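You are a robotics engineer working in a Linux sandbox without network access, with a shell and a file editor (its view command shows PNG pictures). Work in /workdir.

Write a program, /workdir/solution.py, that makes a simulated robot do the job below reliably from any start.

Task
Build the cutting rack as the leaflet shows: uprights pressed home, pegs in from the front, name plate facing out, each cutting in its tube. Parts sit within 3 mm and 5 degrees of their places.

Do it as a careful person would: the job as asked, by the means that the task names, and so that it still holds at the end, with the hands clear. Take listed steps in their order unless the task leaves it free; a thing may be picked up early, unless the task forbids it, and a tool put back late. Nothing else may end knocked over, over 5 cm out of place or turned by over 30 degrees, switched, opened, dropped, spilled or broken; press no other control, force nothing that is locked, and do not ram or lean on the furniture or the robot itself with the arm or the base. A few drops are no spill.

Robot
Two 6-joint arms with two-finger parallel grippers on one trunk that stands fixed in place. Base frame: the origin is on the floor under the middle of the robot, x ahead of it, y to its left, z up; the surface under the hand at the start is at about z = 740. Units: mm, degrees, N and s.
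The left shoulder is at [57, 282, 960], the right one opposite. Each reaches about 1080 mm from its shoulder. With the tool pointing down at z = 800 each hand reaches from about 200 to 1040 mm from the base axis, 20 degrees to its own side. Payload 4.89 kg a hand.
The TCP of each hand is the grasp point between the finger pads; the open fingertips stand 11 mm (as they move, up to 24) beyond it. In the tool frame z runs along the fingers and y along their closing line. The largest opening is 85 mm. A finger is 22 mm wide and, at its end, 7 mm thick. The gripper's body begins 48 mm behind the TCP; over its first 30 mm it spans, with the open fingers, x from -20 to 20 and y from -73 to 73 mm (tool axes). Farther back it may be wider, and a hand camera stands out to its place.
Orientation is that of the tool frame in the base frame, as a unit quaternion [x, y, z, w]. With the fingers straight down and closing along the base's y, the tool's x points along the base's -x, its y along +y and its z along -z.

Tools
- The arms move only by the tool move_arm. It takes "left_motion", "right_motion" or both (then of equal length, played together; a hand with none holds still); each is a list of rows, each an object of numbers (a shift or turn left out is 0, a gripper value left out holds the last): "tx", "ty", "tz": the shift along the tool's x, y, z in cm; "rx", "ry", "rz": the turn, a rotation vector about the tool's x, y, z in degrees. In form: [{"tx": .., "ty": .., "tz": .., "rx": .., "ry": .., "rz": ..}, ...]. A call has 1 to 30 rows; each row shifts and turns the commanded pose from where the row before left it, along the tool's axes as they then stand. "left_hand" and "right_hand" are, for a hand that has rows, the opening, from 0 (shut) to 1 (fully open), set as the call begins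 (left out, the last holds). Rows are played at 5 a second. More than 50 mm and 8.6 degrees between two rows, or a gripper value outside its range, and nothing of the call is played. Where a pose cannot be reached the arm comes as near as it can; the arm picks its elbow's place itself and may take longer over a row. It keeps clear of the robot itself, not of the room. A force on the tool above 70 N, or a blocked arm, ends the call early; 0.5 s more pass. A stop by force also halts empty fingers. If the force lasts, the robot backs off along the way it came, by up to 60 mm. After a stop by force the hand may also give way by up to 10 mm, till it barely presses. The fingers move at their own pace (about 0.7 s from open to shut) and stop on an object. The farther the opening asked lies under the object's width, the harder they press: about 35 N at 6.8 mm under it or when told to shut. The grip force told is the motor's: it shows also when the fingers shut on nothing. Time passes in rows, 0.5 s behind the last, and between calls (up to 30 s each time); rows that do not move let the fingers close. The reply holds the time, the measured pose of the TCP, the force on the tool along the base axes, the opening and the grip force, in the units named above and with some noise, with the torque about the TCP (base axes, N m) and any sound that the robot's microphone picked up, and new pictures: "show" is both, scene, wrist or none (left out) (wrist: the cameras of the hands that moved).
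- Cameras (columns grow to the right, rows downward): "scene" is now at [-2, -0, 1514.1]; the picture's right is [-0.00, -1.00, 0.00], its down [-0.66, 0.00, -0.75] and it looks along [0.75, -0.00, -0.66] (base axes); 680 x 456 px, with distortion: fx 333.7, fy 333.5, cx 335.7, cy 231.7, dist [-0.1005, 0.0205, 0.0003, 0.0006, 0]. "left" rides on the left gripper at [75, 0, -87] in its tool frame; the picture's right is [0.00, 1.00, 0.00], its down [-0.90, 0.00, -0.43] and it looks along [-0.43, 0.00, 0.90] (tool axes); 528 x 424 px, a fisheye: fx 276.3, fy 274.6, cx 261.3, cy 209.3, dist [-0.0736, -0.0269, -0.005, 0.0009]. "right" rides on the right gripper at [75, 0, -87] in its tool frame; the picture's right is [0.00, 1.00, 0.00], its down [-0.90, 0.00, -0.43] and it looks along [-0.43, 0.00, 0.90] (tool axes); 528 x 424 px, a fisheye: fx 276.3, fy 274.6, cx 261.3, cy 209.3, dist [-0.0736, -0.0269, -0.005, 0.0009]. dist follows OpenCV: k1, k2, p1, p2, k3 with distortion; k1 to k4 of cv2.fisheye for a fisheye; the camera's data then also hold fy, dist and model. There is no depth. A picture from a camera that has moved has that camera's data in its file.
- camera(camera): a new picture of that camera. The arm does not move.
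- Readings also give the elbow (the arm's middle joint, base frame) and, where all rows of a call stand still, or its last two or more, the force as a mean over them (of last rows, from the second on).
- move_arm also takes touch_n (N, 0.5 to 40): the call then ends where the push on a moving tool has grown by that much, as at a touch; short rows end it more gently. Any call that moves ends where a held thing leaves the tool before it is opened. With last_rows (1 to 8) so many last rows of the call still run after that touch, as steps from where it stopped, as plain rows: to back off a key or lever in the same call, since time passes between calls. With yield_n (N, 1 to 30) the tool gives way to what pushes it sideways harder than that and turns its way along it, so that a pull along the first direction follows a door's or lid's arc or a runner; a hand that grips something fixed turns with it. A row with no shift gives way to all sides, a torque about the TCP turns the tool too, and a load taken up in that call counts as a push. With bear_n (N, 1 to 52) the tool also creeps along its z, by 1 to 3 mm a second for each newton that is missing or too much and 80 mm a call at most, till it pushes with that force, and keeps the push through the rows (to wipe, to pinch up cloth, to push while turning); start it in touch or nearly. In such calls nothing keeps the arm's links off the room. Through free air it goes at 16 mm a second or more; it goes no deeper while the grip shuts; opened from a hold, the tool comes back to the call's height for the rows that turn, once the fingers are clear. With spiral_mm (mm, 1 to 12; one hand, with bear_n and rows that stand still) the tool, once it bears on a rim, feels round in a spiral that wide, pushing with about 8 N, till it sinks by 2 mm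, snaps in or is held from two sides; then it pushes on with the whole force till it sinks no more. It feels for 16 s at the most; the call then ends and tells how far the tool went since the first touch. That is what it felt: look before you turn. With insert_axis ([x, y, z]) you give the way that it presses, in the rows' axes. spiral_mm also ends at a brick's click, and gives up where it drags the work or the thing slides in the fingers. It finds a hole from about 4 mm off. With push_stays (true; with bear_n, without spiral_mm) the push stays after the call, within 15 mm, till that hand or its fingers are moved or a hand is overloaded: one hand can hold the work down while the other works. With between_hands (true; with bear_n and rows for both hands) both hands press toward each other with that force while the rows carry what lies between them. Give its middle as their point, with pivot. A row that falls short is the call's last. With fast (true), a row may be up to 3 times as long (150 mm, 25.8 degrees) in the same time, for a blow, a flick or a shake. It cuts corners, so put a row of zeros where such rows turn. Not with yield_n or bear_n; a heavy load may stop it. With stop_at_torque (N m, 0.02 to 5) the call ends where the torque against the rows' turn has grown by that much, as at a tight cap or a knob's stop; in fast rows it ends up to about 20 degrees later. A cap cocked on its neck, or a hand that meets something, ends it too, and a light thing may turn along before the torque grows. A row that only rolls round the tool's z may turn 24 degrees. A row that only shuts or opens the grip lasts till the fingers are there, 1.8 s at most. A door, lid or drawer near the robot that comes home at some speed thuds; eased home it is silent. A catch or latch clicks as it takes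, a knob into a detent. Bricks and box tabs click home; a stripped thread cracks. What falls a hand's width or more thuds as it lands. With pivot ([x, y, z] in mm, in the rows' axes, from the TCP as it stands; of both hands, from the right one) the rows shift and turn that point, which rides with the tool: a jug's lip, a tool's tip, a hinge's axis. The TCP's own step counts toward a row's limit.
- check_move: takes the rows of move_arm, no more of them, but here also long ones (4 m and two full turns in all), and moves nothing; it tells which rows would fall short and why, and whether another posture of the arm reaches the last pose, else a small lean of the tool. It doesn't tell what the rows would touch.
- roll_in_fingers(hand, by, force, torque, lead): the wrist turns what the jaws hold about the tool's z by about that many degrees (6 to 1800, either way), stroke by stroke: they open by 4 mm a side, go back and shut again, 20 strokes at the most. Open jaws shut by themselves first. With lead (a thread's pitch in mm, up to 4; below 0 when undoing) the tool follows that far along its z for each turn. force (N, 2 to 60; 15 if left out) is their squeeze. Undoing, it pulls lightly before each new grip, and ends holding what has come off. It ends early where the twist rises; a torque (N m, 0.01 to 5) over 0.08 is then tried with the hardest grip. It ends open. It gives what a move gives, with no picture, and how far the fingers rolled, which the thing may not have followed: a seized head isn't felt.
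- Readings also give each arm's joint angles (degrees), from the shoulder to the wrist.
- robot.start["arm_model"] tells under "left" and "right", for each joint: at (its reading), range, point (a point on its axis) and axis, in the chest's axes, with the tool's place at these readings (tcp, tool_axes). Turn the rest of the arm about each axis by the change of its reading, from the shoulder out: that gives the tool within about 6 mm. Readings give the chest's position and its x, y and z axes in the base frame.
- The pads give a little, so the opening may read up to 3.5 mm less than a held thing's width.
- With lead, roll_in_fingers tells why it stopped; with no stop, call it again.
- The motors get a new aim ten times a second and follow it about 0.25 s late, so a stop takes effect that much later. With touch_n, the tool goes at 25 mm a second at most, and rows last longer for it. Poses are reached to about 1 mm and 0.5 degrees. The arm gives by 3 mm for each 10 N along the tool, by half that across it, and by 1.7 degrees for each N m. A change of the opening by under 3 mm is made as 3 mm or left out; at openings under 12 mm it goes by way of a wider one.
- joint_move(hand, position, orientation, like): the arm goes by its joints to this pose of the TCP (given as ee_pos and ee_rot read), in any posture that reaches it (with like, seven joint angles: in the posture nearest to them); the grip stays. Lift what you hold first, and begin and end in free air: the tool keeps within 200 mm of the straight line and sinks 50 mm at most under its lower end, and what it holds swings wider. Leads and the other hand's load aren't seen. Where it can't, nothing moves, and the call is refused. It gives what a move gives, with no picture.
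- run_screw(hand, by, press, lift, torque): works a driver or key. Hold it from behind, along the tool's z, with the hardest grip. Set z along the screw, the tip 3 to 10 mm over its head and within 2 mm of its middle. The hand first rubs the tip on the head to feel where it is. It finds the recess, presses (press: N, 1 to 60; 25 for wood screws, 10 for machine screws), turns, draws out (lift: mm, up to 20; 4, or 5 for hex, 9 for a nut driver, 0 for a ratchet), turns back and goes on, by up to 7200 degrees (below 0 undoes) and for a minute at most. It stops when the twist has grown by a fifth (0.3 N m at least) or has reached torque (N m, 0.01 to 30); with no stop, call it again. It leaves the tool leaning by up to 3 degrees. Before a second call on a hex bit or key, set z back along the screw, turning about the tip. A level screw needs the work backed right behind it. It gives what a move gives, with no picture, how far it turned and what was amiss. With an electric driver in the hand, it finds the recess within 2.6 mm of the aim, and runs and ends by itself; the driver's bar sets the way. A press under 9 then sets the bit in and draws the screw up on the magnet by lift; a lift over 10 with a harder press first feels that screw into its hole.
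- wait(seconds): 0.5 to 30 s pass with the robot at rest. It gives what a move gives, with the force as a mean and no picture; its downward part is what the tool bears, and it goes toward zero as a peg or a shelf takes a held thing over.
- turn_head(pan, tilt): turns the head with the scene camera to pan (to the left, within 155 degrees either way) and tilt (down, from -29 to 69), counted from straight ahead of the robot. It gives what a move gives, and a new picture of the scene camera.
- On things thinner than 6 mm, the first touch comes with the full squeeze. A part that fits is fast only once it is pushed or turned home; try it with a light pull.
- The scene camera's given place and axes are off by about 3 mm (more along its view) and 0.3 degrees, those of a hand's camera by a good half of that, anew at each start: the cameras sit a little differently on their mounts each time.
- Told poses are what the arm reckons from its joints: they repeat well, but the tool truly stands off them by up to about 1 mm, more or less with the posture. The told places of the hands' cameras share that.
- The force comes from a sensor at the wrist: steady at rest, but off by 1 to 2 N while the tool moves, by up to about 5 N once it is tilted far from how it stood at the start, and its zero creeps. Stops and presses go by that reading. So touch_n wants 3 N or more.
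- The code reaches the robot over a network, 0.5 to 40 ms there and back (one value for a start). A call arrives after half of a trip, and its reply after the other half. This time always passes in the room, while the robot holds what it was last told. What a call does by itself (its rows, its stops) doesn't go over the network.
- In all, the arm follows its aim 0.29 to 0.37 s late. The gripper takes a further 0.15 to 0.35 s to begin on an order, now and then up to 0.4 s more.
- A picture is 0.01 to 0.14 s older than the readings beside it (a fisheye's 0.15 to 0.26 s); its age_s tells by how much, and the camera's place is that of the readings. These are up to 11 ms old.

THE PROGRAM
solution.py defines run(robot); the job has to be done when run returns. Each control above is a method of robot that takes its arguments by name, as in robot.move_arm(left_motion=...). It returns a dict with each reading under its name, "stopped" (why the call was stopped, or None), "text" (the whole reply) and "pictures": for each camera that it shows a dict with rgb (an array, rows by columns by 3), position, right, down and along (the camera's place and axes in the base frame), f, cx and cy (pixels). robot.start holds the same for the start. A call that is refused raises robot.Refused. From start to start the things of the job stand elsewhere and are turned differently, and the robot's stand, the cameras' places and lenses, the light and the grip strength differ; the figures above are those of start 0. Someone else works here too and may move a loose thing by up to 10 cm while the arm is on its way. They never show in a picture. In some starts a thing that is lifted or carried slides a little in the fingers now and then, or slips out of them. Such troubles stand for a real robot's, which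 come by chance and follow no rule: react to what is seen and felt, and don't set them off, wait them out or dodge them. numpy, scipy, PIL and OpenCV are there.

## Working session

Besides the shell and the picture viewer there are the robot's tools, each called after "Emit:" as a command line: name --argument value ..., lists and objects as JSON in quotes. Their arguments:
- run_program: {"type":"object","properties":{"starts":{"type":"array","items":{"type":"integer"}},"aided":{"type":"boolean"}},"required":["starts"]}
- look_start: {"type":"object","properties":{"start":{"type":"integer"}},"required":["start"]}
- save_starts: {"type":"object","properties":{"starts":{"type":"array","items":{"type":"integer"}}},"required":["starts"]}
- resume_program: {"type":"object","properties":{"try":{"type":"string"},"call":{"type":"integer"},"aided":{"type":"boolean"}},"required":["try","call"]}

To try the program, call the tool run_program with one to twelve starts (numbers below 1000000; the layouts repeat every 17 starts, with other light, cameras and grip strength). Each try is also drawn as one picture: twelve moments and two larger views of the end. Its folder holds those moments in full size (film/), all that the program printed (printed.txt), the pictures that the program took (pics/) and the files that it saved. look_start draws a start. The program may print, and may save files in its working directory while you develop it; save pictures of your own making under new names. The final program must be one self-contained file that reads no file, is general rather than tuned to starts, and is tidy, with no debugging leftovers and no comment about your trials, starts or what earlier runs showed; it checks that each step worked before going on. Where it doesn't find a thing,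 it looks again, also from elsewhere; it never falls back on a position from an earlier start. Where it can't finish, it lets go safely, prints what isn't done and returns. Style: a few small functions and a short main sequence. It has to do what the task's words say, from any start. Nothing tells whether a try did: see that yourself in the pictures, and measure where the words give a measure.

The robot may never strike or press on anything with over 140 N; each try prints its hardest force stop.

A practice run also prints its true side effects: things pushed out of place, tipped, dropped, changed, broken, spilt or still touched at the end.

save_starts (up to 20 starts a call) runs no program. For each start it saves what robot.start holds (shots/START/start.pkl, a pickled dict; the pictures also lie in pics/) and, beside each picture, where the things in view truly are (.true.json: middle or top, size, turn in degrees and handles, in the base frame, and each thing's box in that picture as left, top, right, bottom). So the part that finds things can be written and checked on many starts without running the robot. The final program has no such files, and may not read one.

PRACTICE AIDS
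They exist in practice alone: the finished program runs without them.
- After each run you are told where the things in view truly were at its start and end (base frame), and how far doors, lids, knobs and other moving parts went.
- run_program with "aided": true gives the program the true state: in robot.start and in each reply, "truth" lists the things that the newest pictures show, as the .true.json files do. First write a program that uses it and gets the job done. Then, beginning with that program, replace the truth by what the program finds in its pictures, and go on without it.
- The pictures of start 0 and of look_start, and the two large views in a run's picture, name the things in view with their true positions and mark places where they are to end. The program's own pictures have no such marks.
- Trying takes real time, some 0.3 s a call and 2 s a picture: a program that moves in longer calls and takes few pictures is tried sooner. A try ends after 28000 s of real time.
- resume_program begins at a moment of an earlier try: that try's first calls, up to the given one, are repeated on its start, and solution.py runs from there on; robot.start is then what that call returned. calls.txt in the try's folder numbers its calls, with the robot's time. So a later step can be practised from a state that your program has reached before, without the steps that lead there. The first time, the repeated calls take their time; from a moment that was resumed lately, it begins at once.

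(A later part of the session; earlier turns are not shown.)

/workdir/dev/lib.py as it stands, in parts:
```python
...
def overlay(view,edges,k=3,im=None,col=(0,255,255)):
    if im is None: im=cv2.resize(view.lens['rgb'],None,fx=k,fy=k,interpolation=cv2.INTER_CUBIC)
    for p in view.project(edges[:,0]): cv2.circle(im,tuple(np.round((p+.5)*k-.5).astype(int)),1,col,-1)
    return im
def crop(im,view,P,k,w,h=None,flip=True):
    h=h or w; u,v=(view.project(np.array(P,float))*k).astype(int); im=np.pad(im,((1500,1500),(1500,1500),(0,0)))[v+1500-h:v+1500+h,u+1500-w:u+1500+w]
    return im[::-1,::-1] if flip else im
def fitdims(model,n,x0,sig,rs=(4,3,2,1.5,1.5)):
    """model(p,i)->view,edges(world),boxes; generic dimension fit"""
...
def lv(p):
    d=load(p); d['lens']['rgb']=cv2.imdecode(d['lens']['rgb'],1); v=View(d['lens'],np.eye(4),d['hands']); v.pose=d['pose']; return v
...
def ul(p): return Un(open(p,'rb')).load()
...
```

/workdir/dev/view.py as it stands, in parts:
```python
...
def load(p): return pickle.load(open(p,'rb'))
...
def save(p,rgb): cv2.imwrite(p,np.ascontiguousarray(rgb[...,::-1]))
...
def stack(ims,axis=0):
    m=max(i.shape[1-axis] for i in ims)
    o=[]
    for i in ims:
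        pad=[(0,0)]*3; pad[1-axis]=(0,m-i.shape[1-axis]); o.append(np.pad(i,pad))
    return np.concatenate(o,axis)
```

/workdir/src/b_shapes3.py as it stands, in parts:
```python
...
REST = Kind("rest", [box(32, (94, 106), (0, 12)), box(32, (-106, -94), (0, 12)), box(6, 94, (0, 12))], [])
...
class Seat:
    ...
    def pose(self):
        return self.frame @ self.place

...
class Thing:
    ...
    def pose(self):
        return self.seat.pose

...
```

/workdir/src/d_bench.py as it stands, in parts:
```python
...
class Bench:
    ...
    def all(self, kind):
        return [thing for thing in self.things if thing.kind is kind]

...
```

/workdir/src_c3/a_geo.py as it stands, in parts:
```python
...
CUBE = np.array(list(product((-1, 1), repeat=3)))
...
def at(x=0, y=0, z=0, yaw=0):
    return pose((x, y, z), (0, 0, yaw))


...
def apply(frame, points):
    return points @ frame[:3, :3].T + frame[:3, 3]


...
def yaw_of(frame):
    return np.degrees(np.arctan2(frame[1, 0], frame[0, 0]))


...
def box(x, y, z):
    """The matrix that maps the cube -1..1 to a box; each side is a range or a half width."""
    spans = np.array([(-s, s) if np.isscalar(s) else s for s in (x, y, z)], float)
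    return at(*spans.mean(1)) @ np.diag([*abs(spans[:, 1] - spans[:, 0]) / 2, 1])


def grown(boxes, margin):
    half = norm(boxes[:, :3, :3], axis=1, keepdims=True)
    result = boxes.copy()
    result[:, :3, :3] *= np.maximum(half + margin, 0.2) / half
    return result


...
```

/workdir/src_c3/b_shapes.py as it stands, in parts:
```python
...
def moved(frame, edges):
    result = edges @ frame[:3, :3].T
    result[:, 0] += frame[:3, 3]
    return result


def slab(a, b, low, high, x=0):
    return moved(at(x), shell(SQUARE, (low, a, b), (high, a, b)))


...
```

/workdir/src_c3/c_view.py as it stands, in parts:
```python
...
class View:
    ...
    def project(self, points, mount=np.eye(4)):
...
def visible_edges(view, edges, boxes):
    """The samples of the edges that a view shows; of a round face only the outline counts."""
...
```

```bash
cd /workdir/dev && cat lib.py sf.py; ls ../runs/023_start10 | head -30; ls ../runs/023_start10/pics | head -80 | tr '\n' ' '
```

```text
import sys,glob,pickle,os
sys.path.insert(0,'/workdir/dev')
import view as V
from view import load,save,big,stack
SRC=''.join(open(f).read() for f in sorted(glob.glob('/workdir/src/*.py')))
exec(compile(SRC,'src','exec'))
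np.set_printoptions(precision=2,suppress=True,linewidth=170)
def toolpose(c,h):
    T=np.eye(4); T[:3,:3]=Rotation.from_quat(c['read'][h+'_ee_rot']).as_matrix(); T[:3,3]=c['read'][h+'_ee_pos']; return T
def overlay(view,edges,k=3,im=None,col=(0,255,255)):
    if im is None: im=cv2.resize(view.lens['rgb'],None,fx=k,fy=k,interpolation=cv2.INTER_CUBIC)
    for p in view.project(edges[:,0]): cv2.circle(im,tuple(np.round((p+.5)*k-.5).astype(int)),1,col,-1)
    return im
def crop(im,view,P,k,w,h=None,flip=True):
    h=h or w; u,v=(view.project(np.array(P,float))*k).astype(int); im=np.pad(im,((1500,1500),(1500,1500),(0,0)))[v+1500-h:v+1500+h,u+1500-w:u+1500+w]
    return im[::-1,::-1] if flip else im
def fitdims(model,n,x0,sig,rs=(4,3,2,1.5,1.5)):
    """model(p,i)->view,edges(world),boxes; generic dimension fit"""
    x0=np.array(x0,float); sig=np.array(sig,float); x=np.zeros(len(x0))
    for reach in rs:
        A=[];m=[];s=[]
        for i in range(n):
            v,E,B=model(x0+x*sig,i); idx=np.concatenate([E,np.arange(len(E))[:,None,None]*np.ones((1,1,3))],1)
            sight=unit(v.eye-E[:,0]); f=np.einsum("nij,nj->ni",E[:,2:],sight); sm=(E[:,2]*E[:,3]).sum(1)>.9
            k=np.where(sm,f.prod(1)<0,f.max(1)>.15)&v.shows(E[:,0],grown(B,-1.5))
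            if k.sum()==0: continue
            px=v.project(E[k,0]); al=unit(v.project(E[k,0]+.1*E[k,1])-px); ac=al[:,::-1]*(-1,1)
            off=np.linspace(-reach-1.5,reach+1.5,61); mi,st=nearest_edges(off,contrast_across(v,px,al,ac,off,.6),reach)
            J=[]
            for d in np.eye(len(x))*1e-4:
                v2,E2,_=model(x0+(x+d)*sig,i)
                if len(E2)!=len(E): v2,E2,_=model(x0+(x-d)*sig,i); sg=-1
                else: sg=1
                J.append(sg*((v2.project(E2[k,0])-px)*ac).sum(1)*1e4)
            A.append(np.transpose(J)); m.append(mi); s.append(st)
        A=np.concatenate(A);m=np.concatenate(m);s=np.concatenate(s)
        for _ in range(6):
            w=s**2/(1+(m/(reach/3.5))**2)**2*3
            st=np.linalg.solve(A.T*w@A+np.eye(len(x)),A.T@(w*m)-x); x+=st; m=m-A@st
    print('support',np.mean((abs(m)<.8)&(s>.3)).round(2),len(m))
    return x0+x*sig
def lv(p):
    d=load(p); d['lens']['rgb']=cv2.imdecode(d['lens']['rgb'],1); v=View(d['lens'],np.eye(4),d['hands']); v.pose=d['pose']; return v
KINDS={k.name:k for k in list(globals().values()) if isinstance(k,Kind)}
class Un(pickle.Unpickler):
    def persistent_load(s,i): return KINDS[i[1]] if i[0]=='kind' else globals()[i[1]] if i[0]=='class' else None
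def ul(p): return Un(open(p,'rb')).load()
def top(v,area,k=1.0,z=740):
    x,y=np.meshgrid(np.arange(area[1][0],area[0][0],-1/k),np.arange(area[1][1],area[0][1],-1/k),indexing='ij')
    return v.sample(v.project(np.dstack([x,y,0*x+z]))).clip(0,255).astype(np.uint8)
# show fits: sf.py run idx... ; crop around thing, raw | overlay
from lib import *
run=glob.glob(f'/workdir/runs/{sys.argv[1]}*')[0]; rows=[]; k=float(os.environ.get('K',3)); w=int(os.environ.get('W',260))
for i in sys.argv[2:]:
    b,t,ids,spread,frame=ul(f'{run}/f{i}.pkl'); v=lv(f'{run}/v{ids[0]}.pkl')
    t2=KINDS[t.kind.name]; sup=b.fit(t,[v],spread,frame)
    E=np.concatenate([x.edges for x in b.family(t)]); E=visible_edges(v,E,grown(b.boxes(),-1.5)); print(i,t.kind.name,len(E),round(float(sup),2))
    raw=cv2.resize(v.lens['rgb'],None,fx=k,fy=k,interpolation=cv2.INTER_CUBIC); P=E[:,0].mean(0) if len(E) else t.pose[:3,3]
    rows.append(stack([crop(raw,v,P,k,w),crop(overlay(v,E,k,raw.copy()),v,P,k,w)],int(os.environ.get('AX',0))))
save('/workdir/tmp/a.png',stack(rows,1-int(os.environ.get('AX',0))))
calls.txt
ck0.pkl
ck1.pkl
ck2.pkl
ck3.pkl
ck4.pkl
f0.pkl
f1.pkl
f10.pkl
f100.pkl
f101.pkl
f102.pkl
f103.pkl
f104.pkl
f105.pkl
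f106.pkl
f107.pkl
f108.pkl
f109.pkl
f11.pkl
f110.pkl
f111.pkl
f12.pkl
f13.pkl
f14.pkl
f15.pkl
f16.pkl
f17.pkl
f18.pkl
f19.pkl
000_left.json 000_left.png 000_right.json 000_right.png 000_scene.json 000_scene.png 004_scene.json 004_scene.png 008_left.json 008_left.png 012_left.json 012_left.png 015_left.json 015_left.png 019_left.json 019_left.png 023_left.json 023_left.png 026_left.json 026_left.png 032_right.json 032_right.png 035_right.json 035_right.png 039_right.json 039_right.png 043_right.json 043_right.png 047_right.json 047_right.png 050_right.json 050_right.png 055_left.json 055_left.png 059_left.json 059_left.png 064_left.json 064_left.png 069_left.json 069_left.png 075_left.json 075_left.png 078_left.json 078_left.png 083_left.json 083_left.png 095_left.json 095_left.png 101_right.json 101_right.png 106_right.json 106_right.png 112_right.json 112_right.png 115_right.json 115_right.png 120_right.json 120_right.png 131_right.json 131_right.png 136_right.json 136_right.png 140_right.json 140_right.png 146_right.json 146_right.png 149_right.json 149_right.png 155_right.json 155_right.png 160_right.json 160_right.png 164_right.json 164_right.png 169_right.json 169_right.png 174_right.json 174_right.png 177_right.json 177_right.png 
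```

```bash
cd /workdir/dev && cat > t14.py <<'E'
from lib import *
run='/workdir/runs/023_start10'
ims=[]
b,t,ids,spread,frame=ul(f'{run}/f88.pkl')
for n in (186,197,200):
    v=lv(f'{run}/v{n}.pkl'); k=2
    im=cv2.resize(v.lens['rgb'],None,fx=k,fy=k,interpolation=cv2.INTER_CUBIC)
    for r in b.all(REST):
        for B in r.boxes:
            for p in v.project(apply(B,CUBE)): cv2.circle(im,tuple(np.round((p+.5)*k-.5).astype(int)),2,(255,0,0),-1)
    ims.append(im[::-1,::-1])
print([ (r.pose[:3,3],yaw_of(r.pose)) for r in b.all(REST)])
save('/workdir/tmp/a.png',stack(ims[:2],1))
E
python3 t14.py
```

```text
[(array([720.17,   6.32, 740.  ]), np.float64(-1.729498952594043)), (array([978.8 ,  16.26, 740.  ]), np.float64(0.5623318060800256))]
```

View /workdir/tmp/a.png

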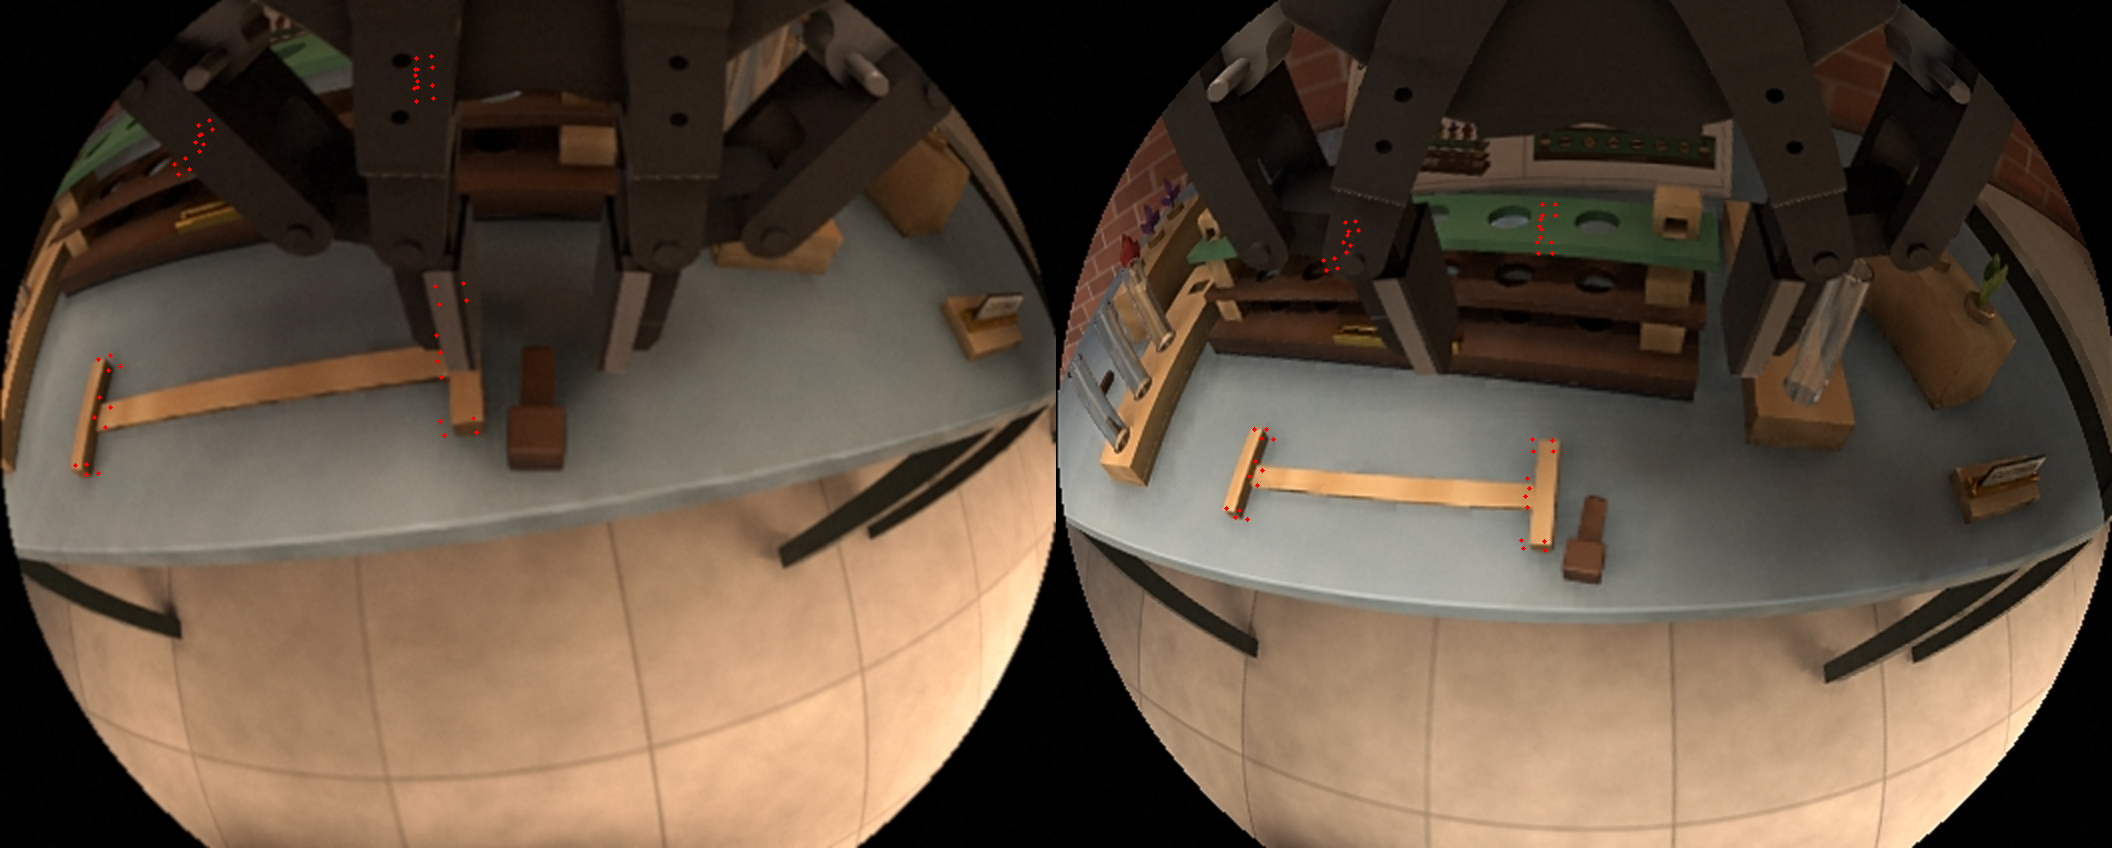

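```bash
cd /workdir/dev && cat > t15.py <<'E'
from lib import *
def model_rest(p):
    a,ylo,yhi,h,c=p
    E=[moved(at(0,s*(ylo+yhi)/2),slab(a,(yhi-ylo)/2,0,h)) for s in (1,-1)]
    bar=slab(c,ylo,0,h); bar=bar[abs(bar[:,1,1])>.9]
    B=np.array([box(a,(ylo,yhi),(0,h)),box(a,(-yhi,-ylo),(0,h)),box(c,ylo,(0,h))])
    return np.concatenate(E+[bar]),B
run='/workdir/runs/023_start10'
b,t,ids,spread,frame=ul(f'{run}/f88.pkl')
vs=[lv(f'{run}/v{n}.pkl') for n in (186,197,200,174)]
r=b.all(REST)[0]
def model(p,i):
    T=r.pose@at(p[0],p[1],0,p[2]); E,B=model_rest(p[3:]); return vs[i],moved(T,E),T@B
p=fitdims(model,4,[0,-2,0,32,94,106,12,6],[3,3,1,2,3,3,1,1],rs=(8,6,4,3,2,1.5,1.5)); print(p)
ims=[]
for i in (0,1):
    v,E,B=model(p,i); ims.append(crop(overlay(v,visible_edges(v,E,grown(B,-1.5)),3),v,r.pose[:3,3],3,450,250))
save('/workdir/tmp/a.png',stack(ims,0))
E
python3 t15.py; cat ../shots/10/pics/000_scene.true.json 2>/dev/null | python3 -c "
import json,sys
d=json.load(sys.stdin)
for t in (d if isinstance(d,list) else d['things']): print({k:v for k,v in t.items() if k!='box'})" | cut -c1-200 | head -40
```

```text
support 0.52 453
[ -0.67  -1.19   0.02  32.62  96.29 108.14   7.18   5.84]
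{'name': 'rack base', 'centre': [854.0, 4.0, 756.0], 'size': [400.0, 80.0, 32.0], 'yaw': -98.0, 'tilt': 0, 'foot_top_z': [740.0, 772.0]}
{'name': 'locking peg', 'centre': [810.0, 408.0, 749.0], 'size': [20.0, 48.0, 18.0], 'yaw': -101.0, 'tilt': 0, 'foot_top_z': [740.0, 758.0]}
{'name': 'locking peg', 'centre': [707.0, 337.0, 749.0], 'size': [20.0, 48.0, 18.0], 'yaw': -55.0, 'tilt': 0, 'foot_top_z': [740.0, 758.0]}
{'name': 'dark rail', 'centre': [720.0, 6.0, 756.0], 'size': [400.0, 52.0, 8.0], 'yaw': -92.0, 'tilt': 0, 'foot_top_z': [752.0, 760.0]}
{'name': 'green rail', 'centre': [979.0, 16.0, 756.0], 'size': [400.0, 52.0, 8.0], 'yaw': -89.0, 'tilt': 0, 'foot_top_z': [752.0, 760.0]}
{'name': 'rooting tube', 'centre': [730.0, 265.0, 808.0], 'size': [25.0, 25.0, 120.0], 'yaw': -90.0, 'tilt': 0, 'foot_top_z': [748.0, 868.0]}
{'name': 'pothos cutting', 'centre': [822.0, -411.0, 812.0], 'size': [37.0, 28.0, 127.0], 'yaw': -77.0, 'tilt': 0, 'foot_top_z': [749.0, 876.0]}
{'name': 'rooting tube', 'centre': [785.0, 265.0, 808.0], 'size': [25.0, 25.0, 120.0], 'yaw': -90.0, 'tilt': 0, 'foot_top_z': [748.0, 868.0]}
{'name': 'inch plant cutting', 'centre': [1031.0, 382.0, 812.0], 'size': [37.0, 28.0, 127.0], 'yaw': -79.0, 'tilt': 0, 'foot_top_z': [749.0, 876.0]}
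{'name': 'rooting tube', 'centre': [840.0, 265.0, 808.0], 'size': [25.0, 25.0, 120.0], 'yaw': -90.0, 'tilt': 0, 'foot_top_z': [748.0, 868.0]}
{'name': 'coleus cutting', 'centre': [913.0, 360.0, 812.0], 'size': [37.0, 28.0, 127.0], 'yaw': -79.0, 'tilt': 0, 'foot_top_z': [749.0, 876.0]}
{'name': 'rooting tube', 'centre': [777.0, -255.0, 808.0], 'size': [25.0, 25.0, 120.0], 'yaw': -96.0, 'tilt': 0, 'foot_top_z': [748.0, 868.0]}
{'name': 'pothos cutting', 'centre': [939.0, -384.0, 812.0], 'size': [37.0, 28.0, 127.0], 'yaw': -77.0, 'tilt': 0, 'foot_top_z': [749.0, 876.0]}
{'name': 'rooting tube', 'centre': [832.0, -260.0, 808.0], 'size': [25.0, 25.0, 120.0], 'yaw': -96.0, 'tilt': 0, 'foot_top_z': [748.0, 868.0]}
{'name': 'inch plant cutting', 'centre': [972.0, 371.0, 812.0], 'size': [37.0, 28.0, 127.0], 'yaw': -79.0, 'tilt': 0, 'foot_top_z': [749.0, 876.0]}
{'name': 'rooting tube', 'centre': [886.0, -266.0, 808.0], 'size': [25.0, 25.0, 120.0], 'yaw': -96.0, 'tilt': 0, 'foot_top_z': [748.0, 868.0]}
```

View /workdir/tmp/a.png

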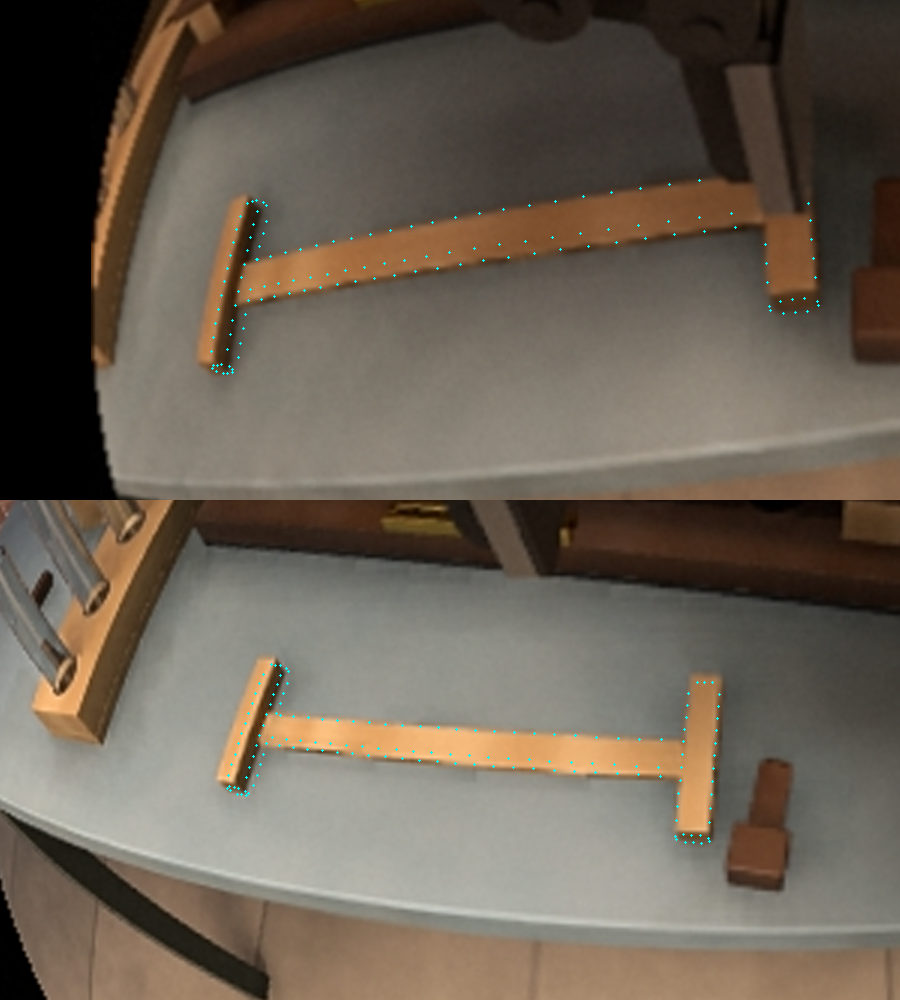

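```bash
cd /workdir/dev && sed -i 's/a,ylo,yhi,h,c=p/a,ylo,yhi,h,c,hb=p/; s/bar=slab(c,ylo,0,h)/bar=slab(c,ylo,0,hb)/; s/box(c,ylo,(0,h))/box(c,ylo,(0,hb))/; s/\[0,-2,0,32,94,106,12,6\],\[3,3,1,2,3,3,1,1\],rs=(8,6,4,3,2,1.5,1.5)/[0,0,0,32,98,110,12,8,4],[1,1,1,2,3,3,.3,1,1],rs=(4,3,2,1.5,1.5)/' t15.py && python3 t15.py; grep -B22 -A16 'TROUBLE' ../runs/023_start16/log.txt | cut -c1-170;  grep -B8 -A8 'SPIRAL' ../runs/023_start16/log.txt | cut -c1-170
```

```text
support 0.93 500
[ -0.59   0.08   0.05  32.77  98.27 109.97  11.86   7.91   3.64]
[303|523]   l move touch_n=12 err [-0.5 -0.2 -0.2] 0.0deg F [0.7, -1.9, -0.4] 24.8 
[305|524]   fit177 v305 tube HELD sup 0.98 d 0.1 0.2 0.1 / 0.02 -0.04 -0.00
[305|524]   fit178 v305 tube HELD sup 1.00 d 0.1 0.2 0.1 / 0.03 -0.01 -0.00
[305|524]   fit179 v305 tube HELD sup 1.00 d 0.1 0.0 -0.1 / 0.01 -0.01 -0.00
[305|524]   fit180 v305 base sup 0.84 d -0.4 0.0 0.0 / 0.00 0.00 -0.11  at 757.2 -42.4 -3.43
[305|524]   fit181 v305 green rail sup 0.83 d -0.1 0.0 -0.0 / -0.27 -0.02 0.09
[306|525]   l grip 39.0 -> 38.8 0.0 F [0.6, -1.4, -0.4] 
[309|528]   fit182 v309 base sup 0.73 d -0.9 0.6 0.0 / 0.00 0.00 -0.20  at 756.4 -41.8 -3.63
[309|528]   fit183 v309 tube sup 1.00 d -0.0 0.0 -0.0 / -0.04 -0.01 0.00
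[309|528] === STEP 8 tube (resume call 309) real 615
[309|528] PICK tube  [684.8 215.2 748. ] left cost 1.9 w 25 o 39 at [ -0.    0.  122.1] z [0.0, 0.0, -1.0] yaw 0 spare 243
[311|532]   l grip 39.0 -> 38.8 0.1 F [1.4, -0.7, -1.4] 
[313|534]   fit184 v313 tube holder sup 0.98 d -0.1 0.7 0.0 / 0.00 0.00 -0.16  at 729.8 216.1 0.13
[313|534]   fit185 v313 tube sup 0.90 d 0.0 0.0 0.0 / -0.02 0.02 -0.00
[315|538]   l move touch_n=6 err [ 0.1  0.1 -0.9] 0.4deg F [0.7, -0.5, -0.5] 38.8 
[317|540]   fit186 v317 tube holder sup 1.00 d -0.0 -0.1 0.0 / 0.00 0.00 0.01  at 729.7 216.0 0.14
[317|540]   fit187 v317 tube sup 1.00 d 0.0 0.0 0.1 / 0.01 0.01 -0.00
[319|542]   l grip 17.0 -> 24.8 25.6 F [1.2, -0.7, -1.9] 
[320|544]   l move touch_n=25 err [-0.4 -0.2  0.3] 0.0deg F [0.1, -0.7, -2.8] 24.8 
[322|545]   fit188 v322 tube HELD sup 0.59 d -0.0 -0.0 0.0 / -0.00 -0.00 -0.00
[322|545]   fit189 v322 tube HELD sup 0.54 d -0.0 -0.0 0.0 / -0.00 -0.00 -0.00
[322|545]   fit190 v322 tube HELD sup 0.54 d -0.0 -0.0 0.0 / -0.00 -0.00 -0.00
[322|545] TROUBLE in check_hold : the tube has moved in the fingers
[322|545] RECOVER tube
[322|545] PLACE tube [684.7 215.9 748. ]
[325|547]   fit191 v325 tube HELD sup 0.80 d 0.1 0.7 0.1 / 0.06 -0.03 0.00
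[325|547]   fit192 v325 tube HELD sup 0.57 d 0.0 -0.0 -0.0 / -0.00 -0.00 -0.00
[325|547]   fit193 v325 tube HELD sup 0.57 d 0.0 -0.0 -0.0 / -0.00 -0.00 -0.00
[325|547]   fit194 v325 tube holder sup 0.97 d -0.1 -0.1 0.0 / 0.00 0.00 0.02  at 729.6 216.0 0.16
[326|548]   l move touch_n=12 err [-0.1  0.3  0.1] 0.1deg F [0.3, -0.7, -2.8] 24.8 
[327|552]   l move touch_n=12 err [0.8 0.2 1.1] 0.0deg F [0.4, -1.1, 2.6] 24.8 
[329|552]   fit195 v329 tube HELD sup 1.00 d -0.1 0.3 -0.1 / 0.02 0.05 0.00
[329|552]   fit196 v329 tube HELD sup 1.00 d -0.0 0.3 -0.3 / 0.03 0.01 0.00
[329|552]   fit197 v329 tube HELD sup 1.00 d -0.0 0.0 0.0 / 0.00 0.01 0.00
[329|552]   fit198 v329 tube holder sup 1.00 d 0.2 -0.1 0.0 / 0.00 0.00 -0.12  at 729.8 215.8 0.04
[330|554]   l grip 39.0 -> 38.8 0.1 F [0.4, -1.1, -0.3] 
[333|557]   fit199 v333 tube holder sup 0.84 d -0.1 0.1 0.0 / 0.00 0.00 0.07  at 729.7 216.0 0.11
[333|557]   fit200 v333 tube sup 0.98 d 0.1 -0.0 0.0 / 0.05 0.41 0.00
[334|558]   l grip 39.0 -> 38.8 0.0 F [0.8, -1.0, -1.6] 
[154|259]   r move touch_n=12 err [-0.1  0.1 16.9] 0.2deg F [-5.4, 0.3, 0.1] 52.0 stopped in row 5 (
[156|260]   fit70 v156 green rail HELD sup 0.93 d -0.0 0.0 -0.0 / 0.03 0.01 0.01
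[156|260]   fit71 v156 green rail HELD sup 0.93 d -0.0 0.0 -0.1 / 0.03 0.04 0.01
[156|260]   fit72 v156 green rail HELD sup 0.93 d -0.0 -0.0 -0.0 / 0.03 -0.00 0.00
[156|260]   fit73 v156 base sup 0.00 d 0.0 0.0 0.0 / 0.00 0.00 -0.00  at 757.6 -41.7 -4.13
[156|260]   search base False 757.6 -41.7 740.0 / 0.00 0.00 -4.13
[157|271]   !! stopped in row 5 (right hand): it sank and bears again, or is held from two sides; the commanded pose is now the measured one | []
[157|271]   r move bear_n=8 spiral_mm=3.5 insert_axis=[-0.0017568608618227094, -0.009846824944223058, 0.9999499754879891] err [-0.8 -1.3 -3. ] 1.3deg F [-1.8, 1.1, 0.5] 5
[157|271] SPIRAL ['the right tool went since the first touch: [-1.0, -1.2, -2.9]'] ): it sank and bears again, or is held from two sides; the com
[158|272]   r move touch_n=12 err [-0.7 -1.2 13.9] 0.0deg F [-1.7, 0.5, 1.0] 52.4 stopped in row 4 (
[160|273]   fit74 v160 green rail HELD sup 0.47 d -0.0 0.0 -0.0 / 0.00 0.00 0.00
[160|273]   fit75 v160 green rail HELD sup 0.71 d -0.5 -0.0 -1.4 / 0.01 0.02 -0.16
[160|273]   fit76 v160 green rail HELD sup 0.93 d -0.5 0.2 0.5 / 0.04 -0.21 -0.37
[160|273]   fit77 v160 base sup 0.00 d 0.0 0.0 0.0 / 0.00 0.00 -0.00  at 757.6 -41.7 -4.13
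[160|273]   search base False 757.6 -41.7 740.0 / 0.00 0.00 -4.13
[161|275]   r move touch_n=12 err [-0.7 -0.1 14.6] 0.0deg F [-0.5, 0.8, 0.8] 52.0 stopped in row 4 (
[163|276]   fit78 v163 green rail HELD sup 0.95 d 0.0 0.0 0.1 / 0.04 -0.01 -0.16
[163|276]   fit79 v163 green rail HELD sup 0.95 d 0.0 0.0 0.2 / 0.03 -0.02 -0.16
[163|276]   fit80 v163 green rail HELD sup 0.95 d 0.0 0.0 -0.0 / 0.03 -0.00 -0.03
[163|276]   fit81 v163 base sup 0.00 d 0.0 0.0 0.0 / 0.00 0.00 -0.00  at 757.6 -41.7 -4.13
[163|276]   search base False 757.6 -41.7 740.0 / 0.00 0.00 -4.13
[164|282]   !! stopped in row 5 (right hand): it sank and bears again, or is held from two sides; the commanded pose is now the measured one | []
[164|282]   r move bear_n=8 spiral_mm=3.5 insert_axis=[-0.005407129452158294, 0.005895050896805532, 0.9999680051511707] err [-0.4 -0.1 -0.8] 0.8deg F [0.9, 0.9, 0.2] 52.0
[164|282] SPIRAL ['the right tool went since the first touch: [-0.1, -0.2, -0.7]'] ): it sank and bears again, or is held from two sides; the com
[165|283]   r move touch_n=12 err [-1.1 -0.1 13.7] 0.0deg F [-0.2, 0.7, 1.2] 52.0 stopped in row 4 (
[167|284]   fit82 v167 green rail HELD sup 0.91 d 0.0 0.1 -0.0 / -0.02 0.15 0.38
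[167|284]   fit83 v167 green rail HELD sup 0.93 d 0.2 0.0 -0.1 / -0.00 0.64 0.34
[167|284]   fit84 v167 green rail HELD sup 0.93 d 0.0 -0.1 -0.0 / 0.02 -0.06 0.10
[167|284]   fit85 v167 base sup 0.00 d 0.0 0.0 0.0 / 0.00 0.00 -0.00  at 757.6 -41.7 -4.13
[167|284]   search base False 757.6 -41.7 740.0 / 0.00 0.00 -4.13
[168|302]   r move bear_n=8 spiral_mm=3.5 insert_axis=[0.0032665520472960462, 0.011195892105765924, 0.9999319885060574] err [ 0.5 -0.6 -6.2] 2.3deg F [-1.2, 0.8, 5.7] 52.
[168|302] SPIRAL ['the right tool went since the first touch: [0.3, -0.6, -6.2]'] 
[169|303]   r move touch_n=12 err [-0.7 -0.4 -2.5] 0.6deg F [-4.2, 0.3, 1.6] 52.4 
[171|304]   fit86 v171 green rail HELD sup 0.37 d 0.0 -0.0 0.0 / -0.00 -0.00 0.00
[171|304]   fit87 v171 green rail HELD sup 0.59 d 0.1 0.6 -4.3 / 0.02 3.08 0.22
[171|304]   fit88 v171 green rail HELD sup 0.55 d 0.1 0.1 0.1 / 0.02 0.21 0.08
[171|304]   fit89 v171 base sup 0.00 d 0.0 0.0 0.0 / 0.00 0.00 -0.00  at 757.6 -41.7 -4.13
[171|304]   search base False 757.6 -41.7 740.0 / 0.00 0.00 -4.13
[172|306]   r grip 66.0 -> 66.0 0.1 F [-0.5, 0.8, -0.3] 
[175|310]   fit90 v175 base sup 0.70 d -0.4 -0.6 0.0 / 0.00 0.00 0.07  at 757.2 -42.4 -4.06
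```

```bash
cd /workdir/dev && sed -n '/STEP 0/,/fit70/p' ../runs/023_start16/log.txt | grep -v 'grip [0-9]' | cut -c1-150 | grep -v 'holder sup' | head -90
```

```text
[47|92] === STEP 0 upright (resume call 47) real 105
[47|92] PICK upright  [814.1 215.9 770. ] left cost 0.3 w 26 o 40 at [-0.  0. 91.] z [0.0, 0.0, -1.0] yaw 0 spare 123
[51|97]   fit9 v51 upright sup 0.78 d -0.2 -0.1 0.0 / -0.10 0.22 0.03
[53|102]   l move touch_n=6 err [-0.3  0.1  0.3] 0.3deg F [0.9, -0.6, -0.2] 40.8 
[55|103]   fit11 v55 upright sup 0.91 d -0.1 0.1 0.2 / 0.07 0.22 -0.05
[58|108]   l move touch_n=25 err [ 0.1  0.1 -0.5] 0.0deg F [0.1, -0.1, -1.6] 26.0 
[60|109]   fit12 v60 upright HELD sup 0.83 d 0.1 0.2 0.1 / 0.07 -0.03 -0.01
[60|109]   fit13 v60 upright HELD sup 0.83 d 0.1 0.1 0.2 / 0.07 0.06 -0.01
[60|109]   fit14 v60 upright HELD sup 0.83 d 0.1 0.0 -0.1 / 0.06 0.00 -0.02
[60|109] PLACE upright [774.9 132.8 764. ]
[63|113]   fit15 v63 upright HELD sup 0.88 d 0.2 0.0 0.1 / -0.02 0.05 0.01
[63|113]   fit16 v63 upright HELD sup 0.91 d 0.3 0.0 0.2 / 0.04 0.25 -0.01
[63|113]   fit17 v63 upright HELD sup 0.91 d 0.2 -0.0 -0.3 / 0.05 -0.07 -0.01
[63|113]   fit18 v63 base sup 0.95 d -0.8 0.1 0.0 / 0.00 0.00 0.27  at 756.8 -41.3 -3.73
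[64|114]   l move touch_n=12 err [-0.3  0.1 -0.5] 0.3deg F [0.9, -0.2, -1.3] 26.0 
[65|117]   l move touch_n=12 err [0.2 0.3 2.2] 0.0deg F [-0.5, -0.6, 3.7] 26.0 
[67|118]   fit19 v67 upright HELD sup 0.96 d -0.1 -0.1 -0.1 / 0.04 0.12 -0.02
[67|118]   fit20 v67 upright HELD sup 0.96 d 0.1 -0.1 -0.5 / 0.04 0.04 -0.02
[67|118]   fit21 v67 upright HELD sup 0.96 d 0.1 -0.0 -0.1 / 0.01 -0.02 -0.00
[67|118]   fit22 v67 base sup 0.97 d 0.4 0.0 0.0 / 0.00 0.00 0.04  at 757.2 -41.2 -3.69
[72|128]   l move touch_n=5 err [0.2 0.7 1.3] 0.3deg F [1.4, -0.7, 2.1] 0.0 
[73|132]   !!  | ['heard: snap']
[73|132]   l move bear_n=50 err [-0.1 -0.1 -1.5] 0.5deg F [-9.4, 2.5, 50.0] 0.0 
[74|134]   l move err [  0.6   0.7 -26.9] 0.7deg F [-0.3, 0.1, -1.1] 0.0 fell short
[77|136]   fit23 v77 base sup 0.90 d -0.5 0.0 0.0 / 0.00 0.00 -0.00  at 756.7 -41.2 -3.69
[77|136]   fit24 v77 upright sup 0.89 d 0.1 -0.0 0.1 / 0.06 -0.04 -0.00
[77|136] === STEP 1 upright (resume call 77) real 154
[77|136] PICK upright  [ 825.2 -309.3  770. ] right cost 0.3 w 26 o 40 at [-0.  0. 91.] z [0.0, 0.0, -1.0] yaw 1 spare 131
[82|148]   fit26 v82 upright sup 0.84 d -0.1 -0.1 0.0 / -0.12 0.13 0.01
[84|153]   r move touch_n=6 err [ 0.2 -0.1 -0.5] 0.3deg F [-0.6, 0.8, 0.0] 40.0 
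[86|154]   fit28 v86 upright sup 0.87 d 0.0 -0.0 0.0 / -0.03 0.07 0.03
[89|159]   r move touch_n=25 err [ 0.   0.  -0.8] 0.3deg F [-0.3, 0.3, -0.2] 26.0 
[91|160]   fit29 v91 upright HELD sup 0.83 d -0.0 0.3 -0.0 / 0.13 0.05 -0.01
[91|160]   fit30 v91 upright HELD sup 0.83 d -0.1 0.3 0.1 / 0.13 0.13 -0.01
[91|160]   fit31 v91 upright HELD sup 0.83 d -0.1 0.0 0.1 / 0.11 0.03 -0.02
[91|160] PLACE upright [ 750.5 -216.2  764. ]
[94|165]   fit32 v94 upright HELD sup 0.90 d 0.0 0.2 0.0 / 0.13 0.04 -0.01
[94|165]   fit33 v94 upright HELD sup 0.90 d 0.0 0.2 0.1 / 0.13 0.08 -0.01
[94|165]   fit34 v94 upright HELD sup 0.90 d 0.1 0.0 -0.2 / 0.09 -0.02 -0.01
[94|165]   fit35 v94 base sup 0.89 d 1.2 -0.0 0.0 / 0.00 0.00 -0.29  at 757.9 -41.2 -3.98
[95|166]   r move touch_n=12 err [-0.4  0.4 -0.3] 0.4deg F [-0.6, 0.6, -0.4] 26.0 
[96|169]   r move touch_n=12 err [ 0.5 -0.7  2.2] 0.1deg F [-1.1, 0.8, 3.5] 26.0 
[98|170]   fit36 v98 upright HELD sup 0.93 d 0.0 -0.0 -0.1 / 0.07 0.17 -0.01
[98|170]   fit37 v98 upright HELD sup 0.94 d 0.2 0.0 -0.4 / 0.02 0.20 0.00
[98|170]   fit38 v98 upright HELD sup 0.94 d 0.1 0.0 -0.1 / 0.01 -0.04 0.01
[98|170]   fit39 v98 base sup 0.93 d -0.1 0.1 0.0 / 0.00 0.00 0.06  at 757.8 -41.2 -3.92
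[103|179]   r move touch_n=5 err [0.5 0.  1. ] 0.5deg F [-0.6, 0.0, 1.0] 0.0 
[104|184]   !!  | ['heard: snap']
[104|184]   r move bear_n=50 err [-0.4  0.4 -1.6] 0.7deg F [-11.9, -2.2, 49.7] 0.0 
[105|186]   r move err [  0.6  -0.8 -24.4] 0.7deg F [-0.7, 0.3, 0.4] 0.0 fell short
[108|188]   fit40 v108 base sup 0.82 d 0.2 -0.4 0.0 / 0.00 0.00 -0.04  at 758.0 -41.6 -3.96
[108|188]   fit41 v108 upright sup 0.87 d -0.2 0.2 0.0 / -0.16 0.24 -0.13
[108|188] === STEP 2 dark rail (resume call 108) real 213
[108|188] PICK dark rail  [614.9 -50.3 752. ] right cost 0.6 w 52 o 66 at [-0.  -0.  16.8] z [0.0, 0.0, -1.0] yaw 86 spare 253
[112|195]   fit42 v112 dark rail sup 0.93 d -0.0 -0.2 0.0 / 0.00 0.00 -0.26  at 614.9 -50.6 -3.81
[114|200]   r move touch_n=6 err [-0.1  0.4  0.4] 0.5deg F [-0.8, 0.5, -0.4] 66.4 
[116|201]   fit43 v116 dark rail sup 0.92 d -0.1 0.4 0.0 / 0.00 0.00 -0.01  at 614.7 -50.1 -3.82
[119|205]   r move touch_n=25 err [-0.1  0.1 -0.2] 0.0deg F [-1.2, 0.3, -1.0] 52.0 
[121|206]   fit44 v121 dark rail HELD sup 0.87 d 0.0 0.2 0.1 / 0.00 0.02 0.05
[121|206]   fit45 v121 dark rail HELD sup 0.86 d 0.2 0.2 0.2 / -0.00 0.05 0.06
[121|206]   fit46 v121 dark rail HELD sup 0.91 d 0.2 0.0 0.1 / 0.00 -0.37 0.09
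[121|206] PLACE dark rail [763.  -41.9 788.7]
[124|210]   fit47 v124 dark rail HELD sup 0.81 d 0.1 -0.1 0.0 / 0.00 -0.00 0.01
[124|210]   fit48 v124 dark rail HELD sup 0.74 d 0.5 -0.0 0.8 / -0.00 -1.52 0.01
[124|210]   fit49 v124 dark rail HELD sup 0.76 d 0.2 0.2 -0.4 / -0.01 0.46 0.19
[124|210]   fit50 v124 base sup 0.86 d -0.7 -0.1 0.0 / 0.00 0.00 -0.07  at 757.3 -41.7 -4.03
[125|214]   r move touch_n=12 err [ 0.6  0.  -0.3] 0.2deg F [-0.8, 0.2, -0.9] 52.0 
[127|223]   r move touch_n=12 err [0.3 0.2 1.2] 0.2deg F [-1.3, 0.0, 3.1] 52.0 
[129|224]   fit51 v129 dark rail HELD sup 0.93 d 0.0 0.2 -0.0 / 0.00 -0.06 0.07
[129|224]   fit52 v129 dark rail HELD sup 0.97 d 0.2 0.3 -0.3 / 0.01 0.04 0.12
[129|224]   fit53 v129 dark rail HELD sup 0.99 d 0.4 0.1 -0.4 / 0.01 0.24 0.08
[129|224]   fit54 v129 base sup 0.84 d -0.1 0.0 0.0 / 0.00 0.00 -0.01  at 757.2 -41.7 -4.04
[133|229]   fit55 v133 base sup 0.80 d 0.1 0.2 0.0 / 0.00 0.00 0.03  at 757.3 -41.5 -4.01
[133|229]   fit56 v133 dark rail sup 0.90 d 0.2 -0.3 0.4 / 0.13 -0.01 0.05
[133|229] === STEP 3 green rail (resume call 133) real 260
[133|229] PICK green rail  [865.5 -43.  752. ] right cost 1.4 w 52 o 66 at [-0.  -0.  16.8] z [-0.0, 0.0, -1.0] yaw 90 spare 27
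[137|232]   fit57 v137 green rail sup 0.89 d 0.2 -0.1 0.0 / 0.00 0.00 -0.40  at 865.7 -43.1 -0.36
[139|237]   r move touch_n=6 err [-0.1  0.8  0. ] 0.3deg F [-0.4, -0.2, 0.1] 66.0 
[141|238]   fit58 v141 green rail sup 0.99 d -0.2 0.0 0.0 / 0.00 0.00 0.02  at 865.4 -43.1 -0.34
[144|243]   r move touch_n=25 err [-0.1  0.1 -0.9] 0.4deg F [-0.4, 0.3, -0.7] 52.0 
[146|244]   fit59 v146 green rail HELD sup 0.88 d -0.0 0.4 -0.1 / 0.00 0.04 0.14
[146|244]   fit60 v146 green rail HELD sup 0.92 d 0.2 0.4 -1.0 / 0.03 0.03 0.08
[146|244]   fit61 v146 green rail HELD sup 0.92 d 0.0 0.0 -0.0 / 0.03 -0.01 -0.02
[146|244] PLACE green rail [762.3 -41.8 834. ]
[149|248]   fit62 v149 green rail HELD sup 0.96 d -0.0 0.1 -0.1 / 0.01 -0.08 0.02
[149|248]   fit63 v149 green rail HELD sup 0.94 d 0.2 -0.1 -0.7 / 0.02 -0.08 -0.02
[149|248]   fit64 v149 green rail HELD sup 0.95 d 0.0 -0.0 -0.0 / 0.02 -0.02 -0.00
[149|248]   fit65 v149 base sup 0.77 d 0.3 -0.3 0.0 / 0.00 0.00 -0.12  at 757.6 -41.7 -4.13
[150|253]   r move touch_n=12 err [ 0.6 -0.  -0.6] 0.4deg F [-0.7, 0.1, -0.9] 52.0 
[151|256]   r move touch_n=12 err [-0.4  0.2 15.9] 0.7deg F [-0.7, 2.3, -3.2] 52.0 stopped in row 15 
```

```bash
cd /workdir/dev && sed -n '/^\[151|/,/fit70/p' ../runs/023_start16/log.txt | cut -c1-150; cat > t16.py <<'E'
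from lib import *
# raw views side by side: t16.py run k ids...
run=glob.glob(f'/workdir/runs/{sys.argv[1]}*')[0]; k=float(sys.argv[2])
ims=[cv2.resize(lv(f'{run}/v{n}.pkl').lens['rgb'],None,fx=k,fy=k,interpolation=cv2.INTER_CUBIC)[::-1,::-1] for n in sys.argv[3:]]
rows=[stack(ims[i:i+2],1) for i in range(0,len(ims),2)]
save('/workdir/tmp/a.png',stack(rows,0))
E
python3 t16.py 023_start16 1.5 149 153 167 171
```

```text
[151|256]   r move touch_n=12 err [-0.4  0.2 15.9] 0.7deg F [-0.7, 2.3, -3.2] 52.0 stopped in row 15 
[153|257]   fit66 v153 green rail HELD sup 0.48 d -0.0 -0.0 0.0 / -0.00 0.00 0.00
[153|257]   fit67 v153 green rail HELD sup 0.95 d -0.1 -0.3 -1.1 / 0.03 -3.95 -0.18
[153|257]   fit68 v153 green rail HELD sup 0.94 d 0.0 -0.0 -0.0 / 0.03 -0.01 -0.02
[153|257]   fit69 v153 base sup 0.00 d 0.0 0.0 0.0 / 0.00 0.00 -0.00  at 757.6 -41.7 -4.13
[153|257]   search base False 757.6 -41.7 740.0 / 0.00 0.00 -4.13
[154|259]   r move touch_n=12 err [-0.1  0.1 16.9] 0.2deg F [-5.4, 0.3, 0.1] 52.0 stopped in row 5 (
[156|260]   fit70 v156 green rail HELD sup 0.93 d -0.0 0.0 -0.0 / 0.03 0.01 0.01
```

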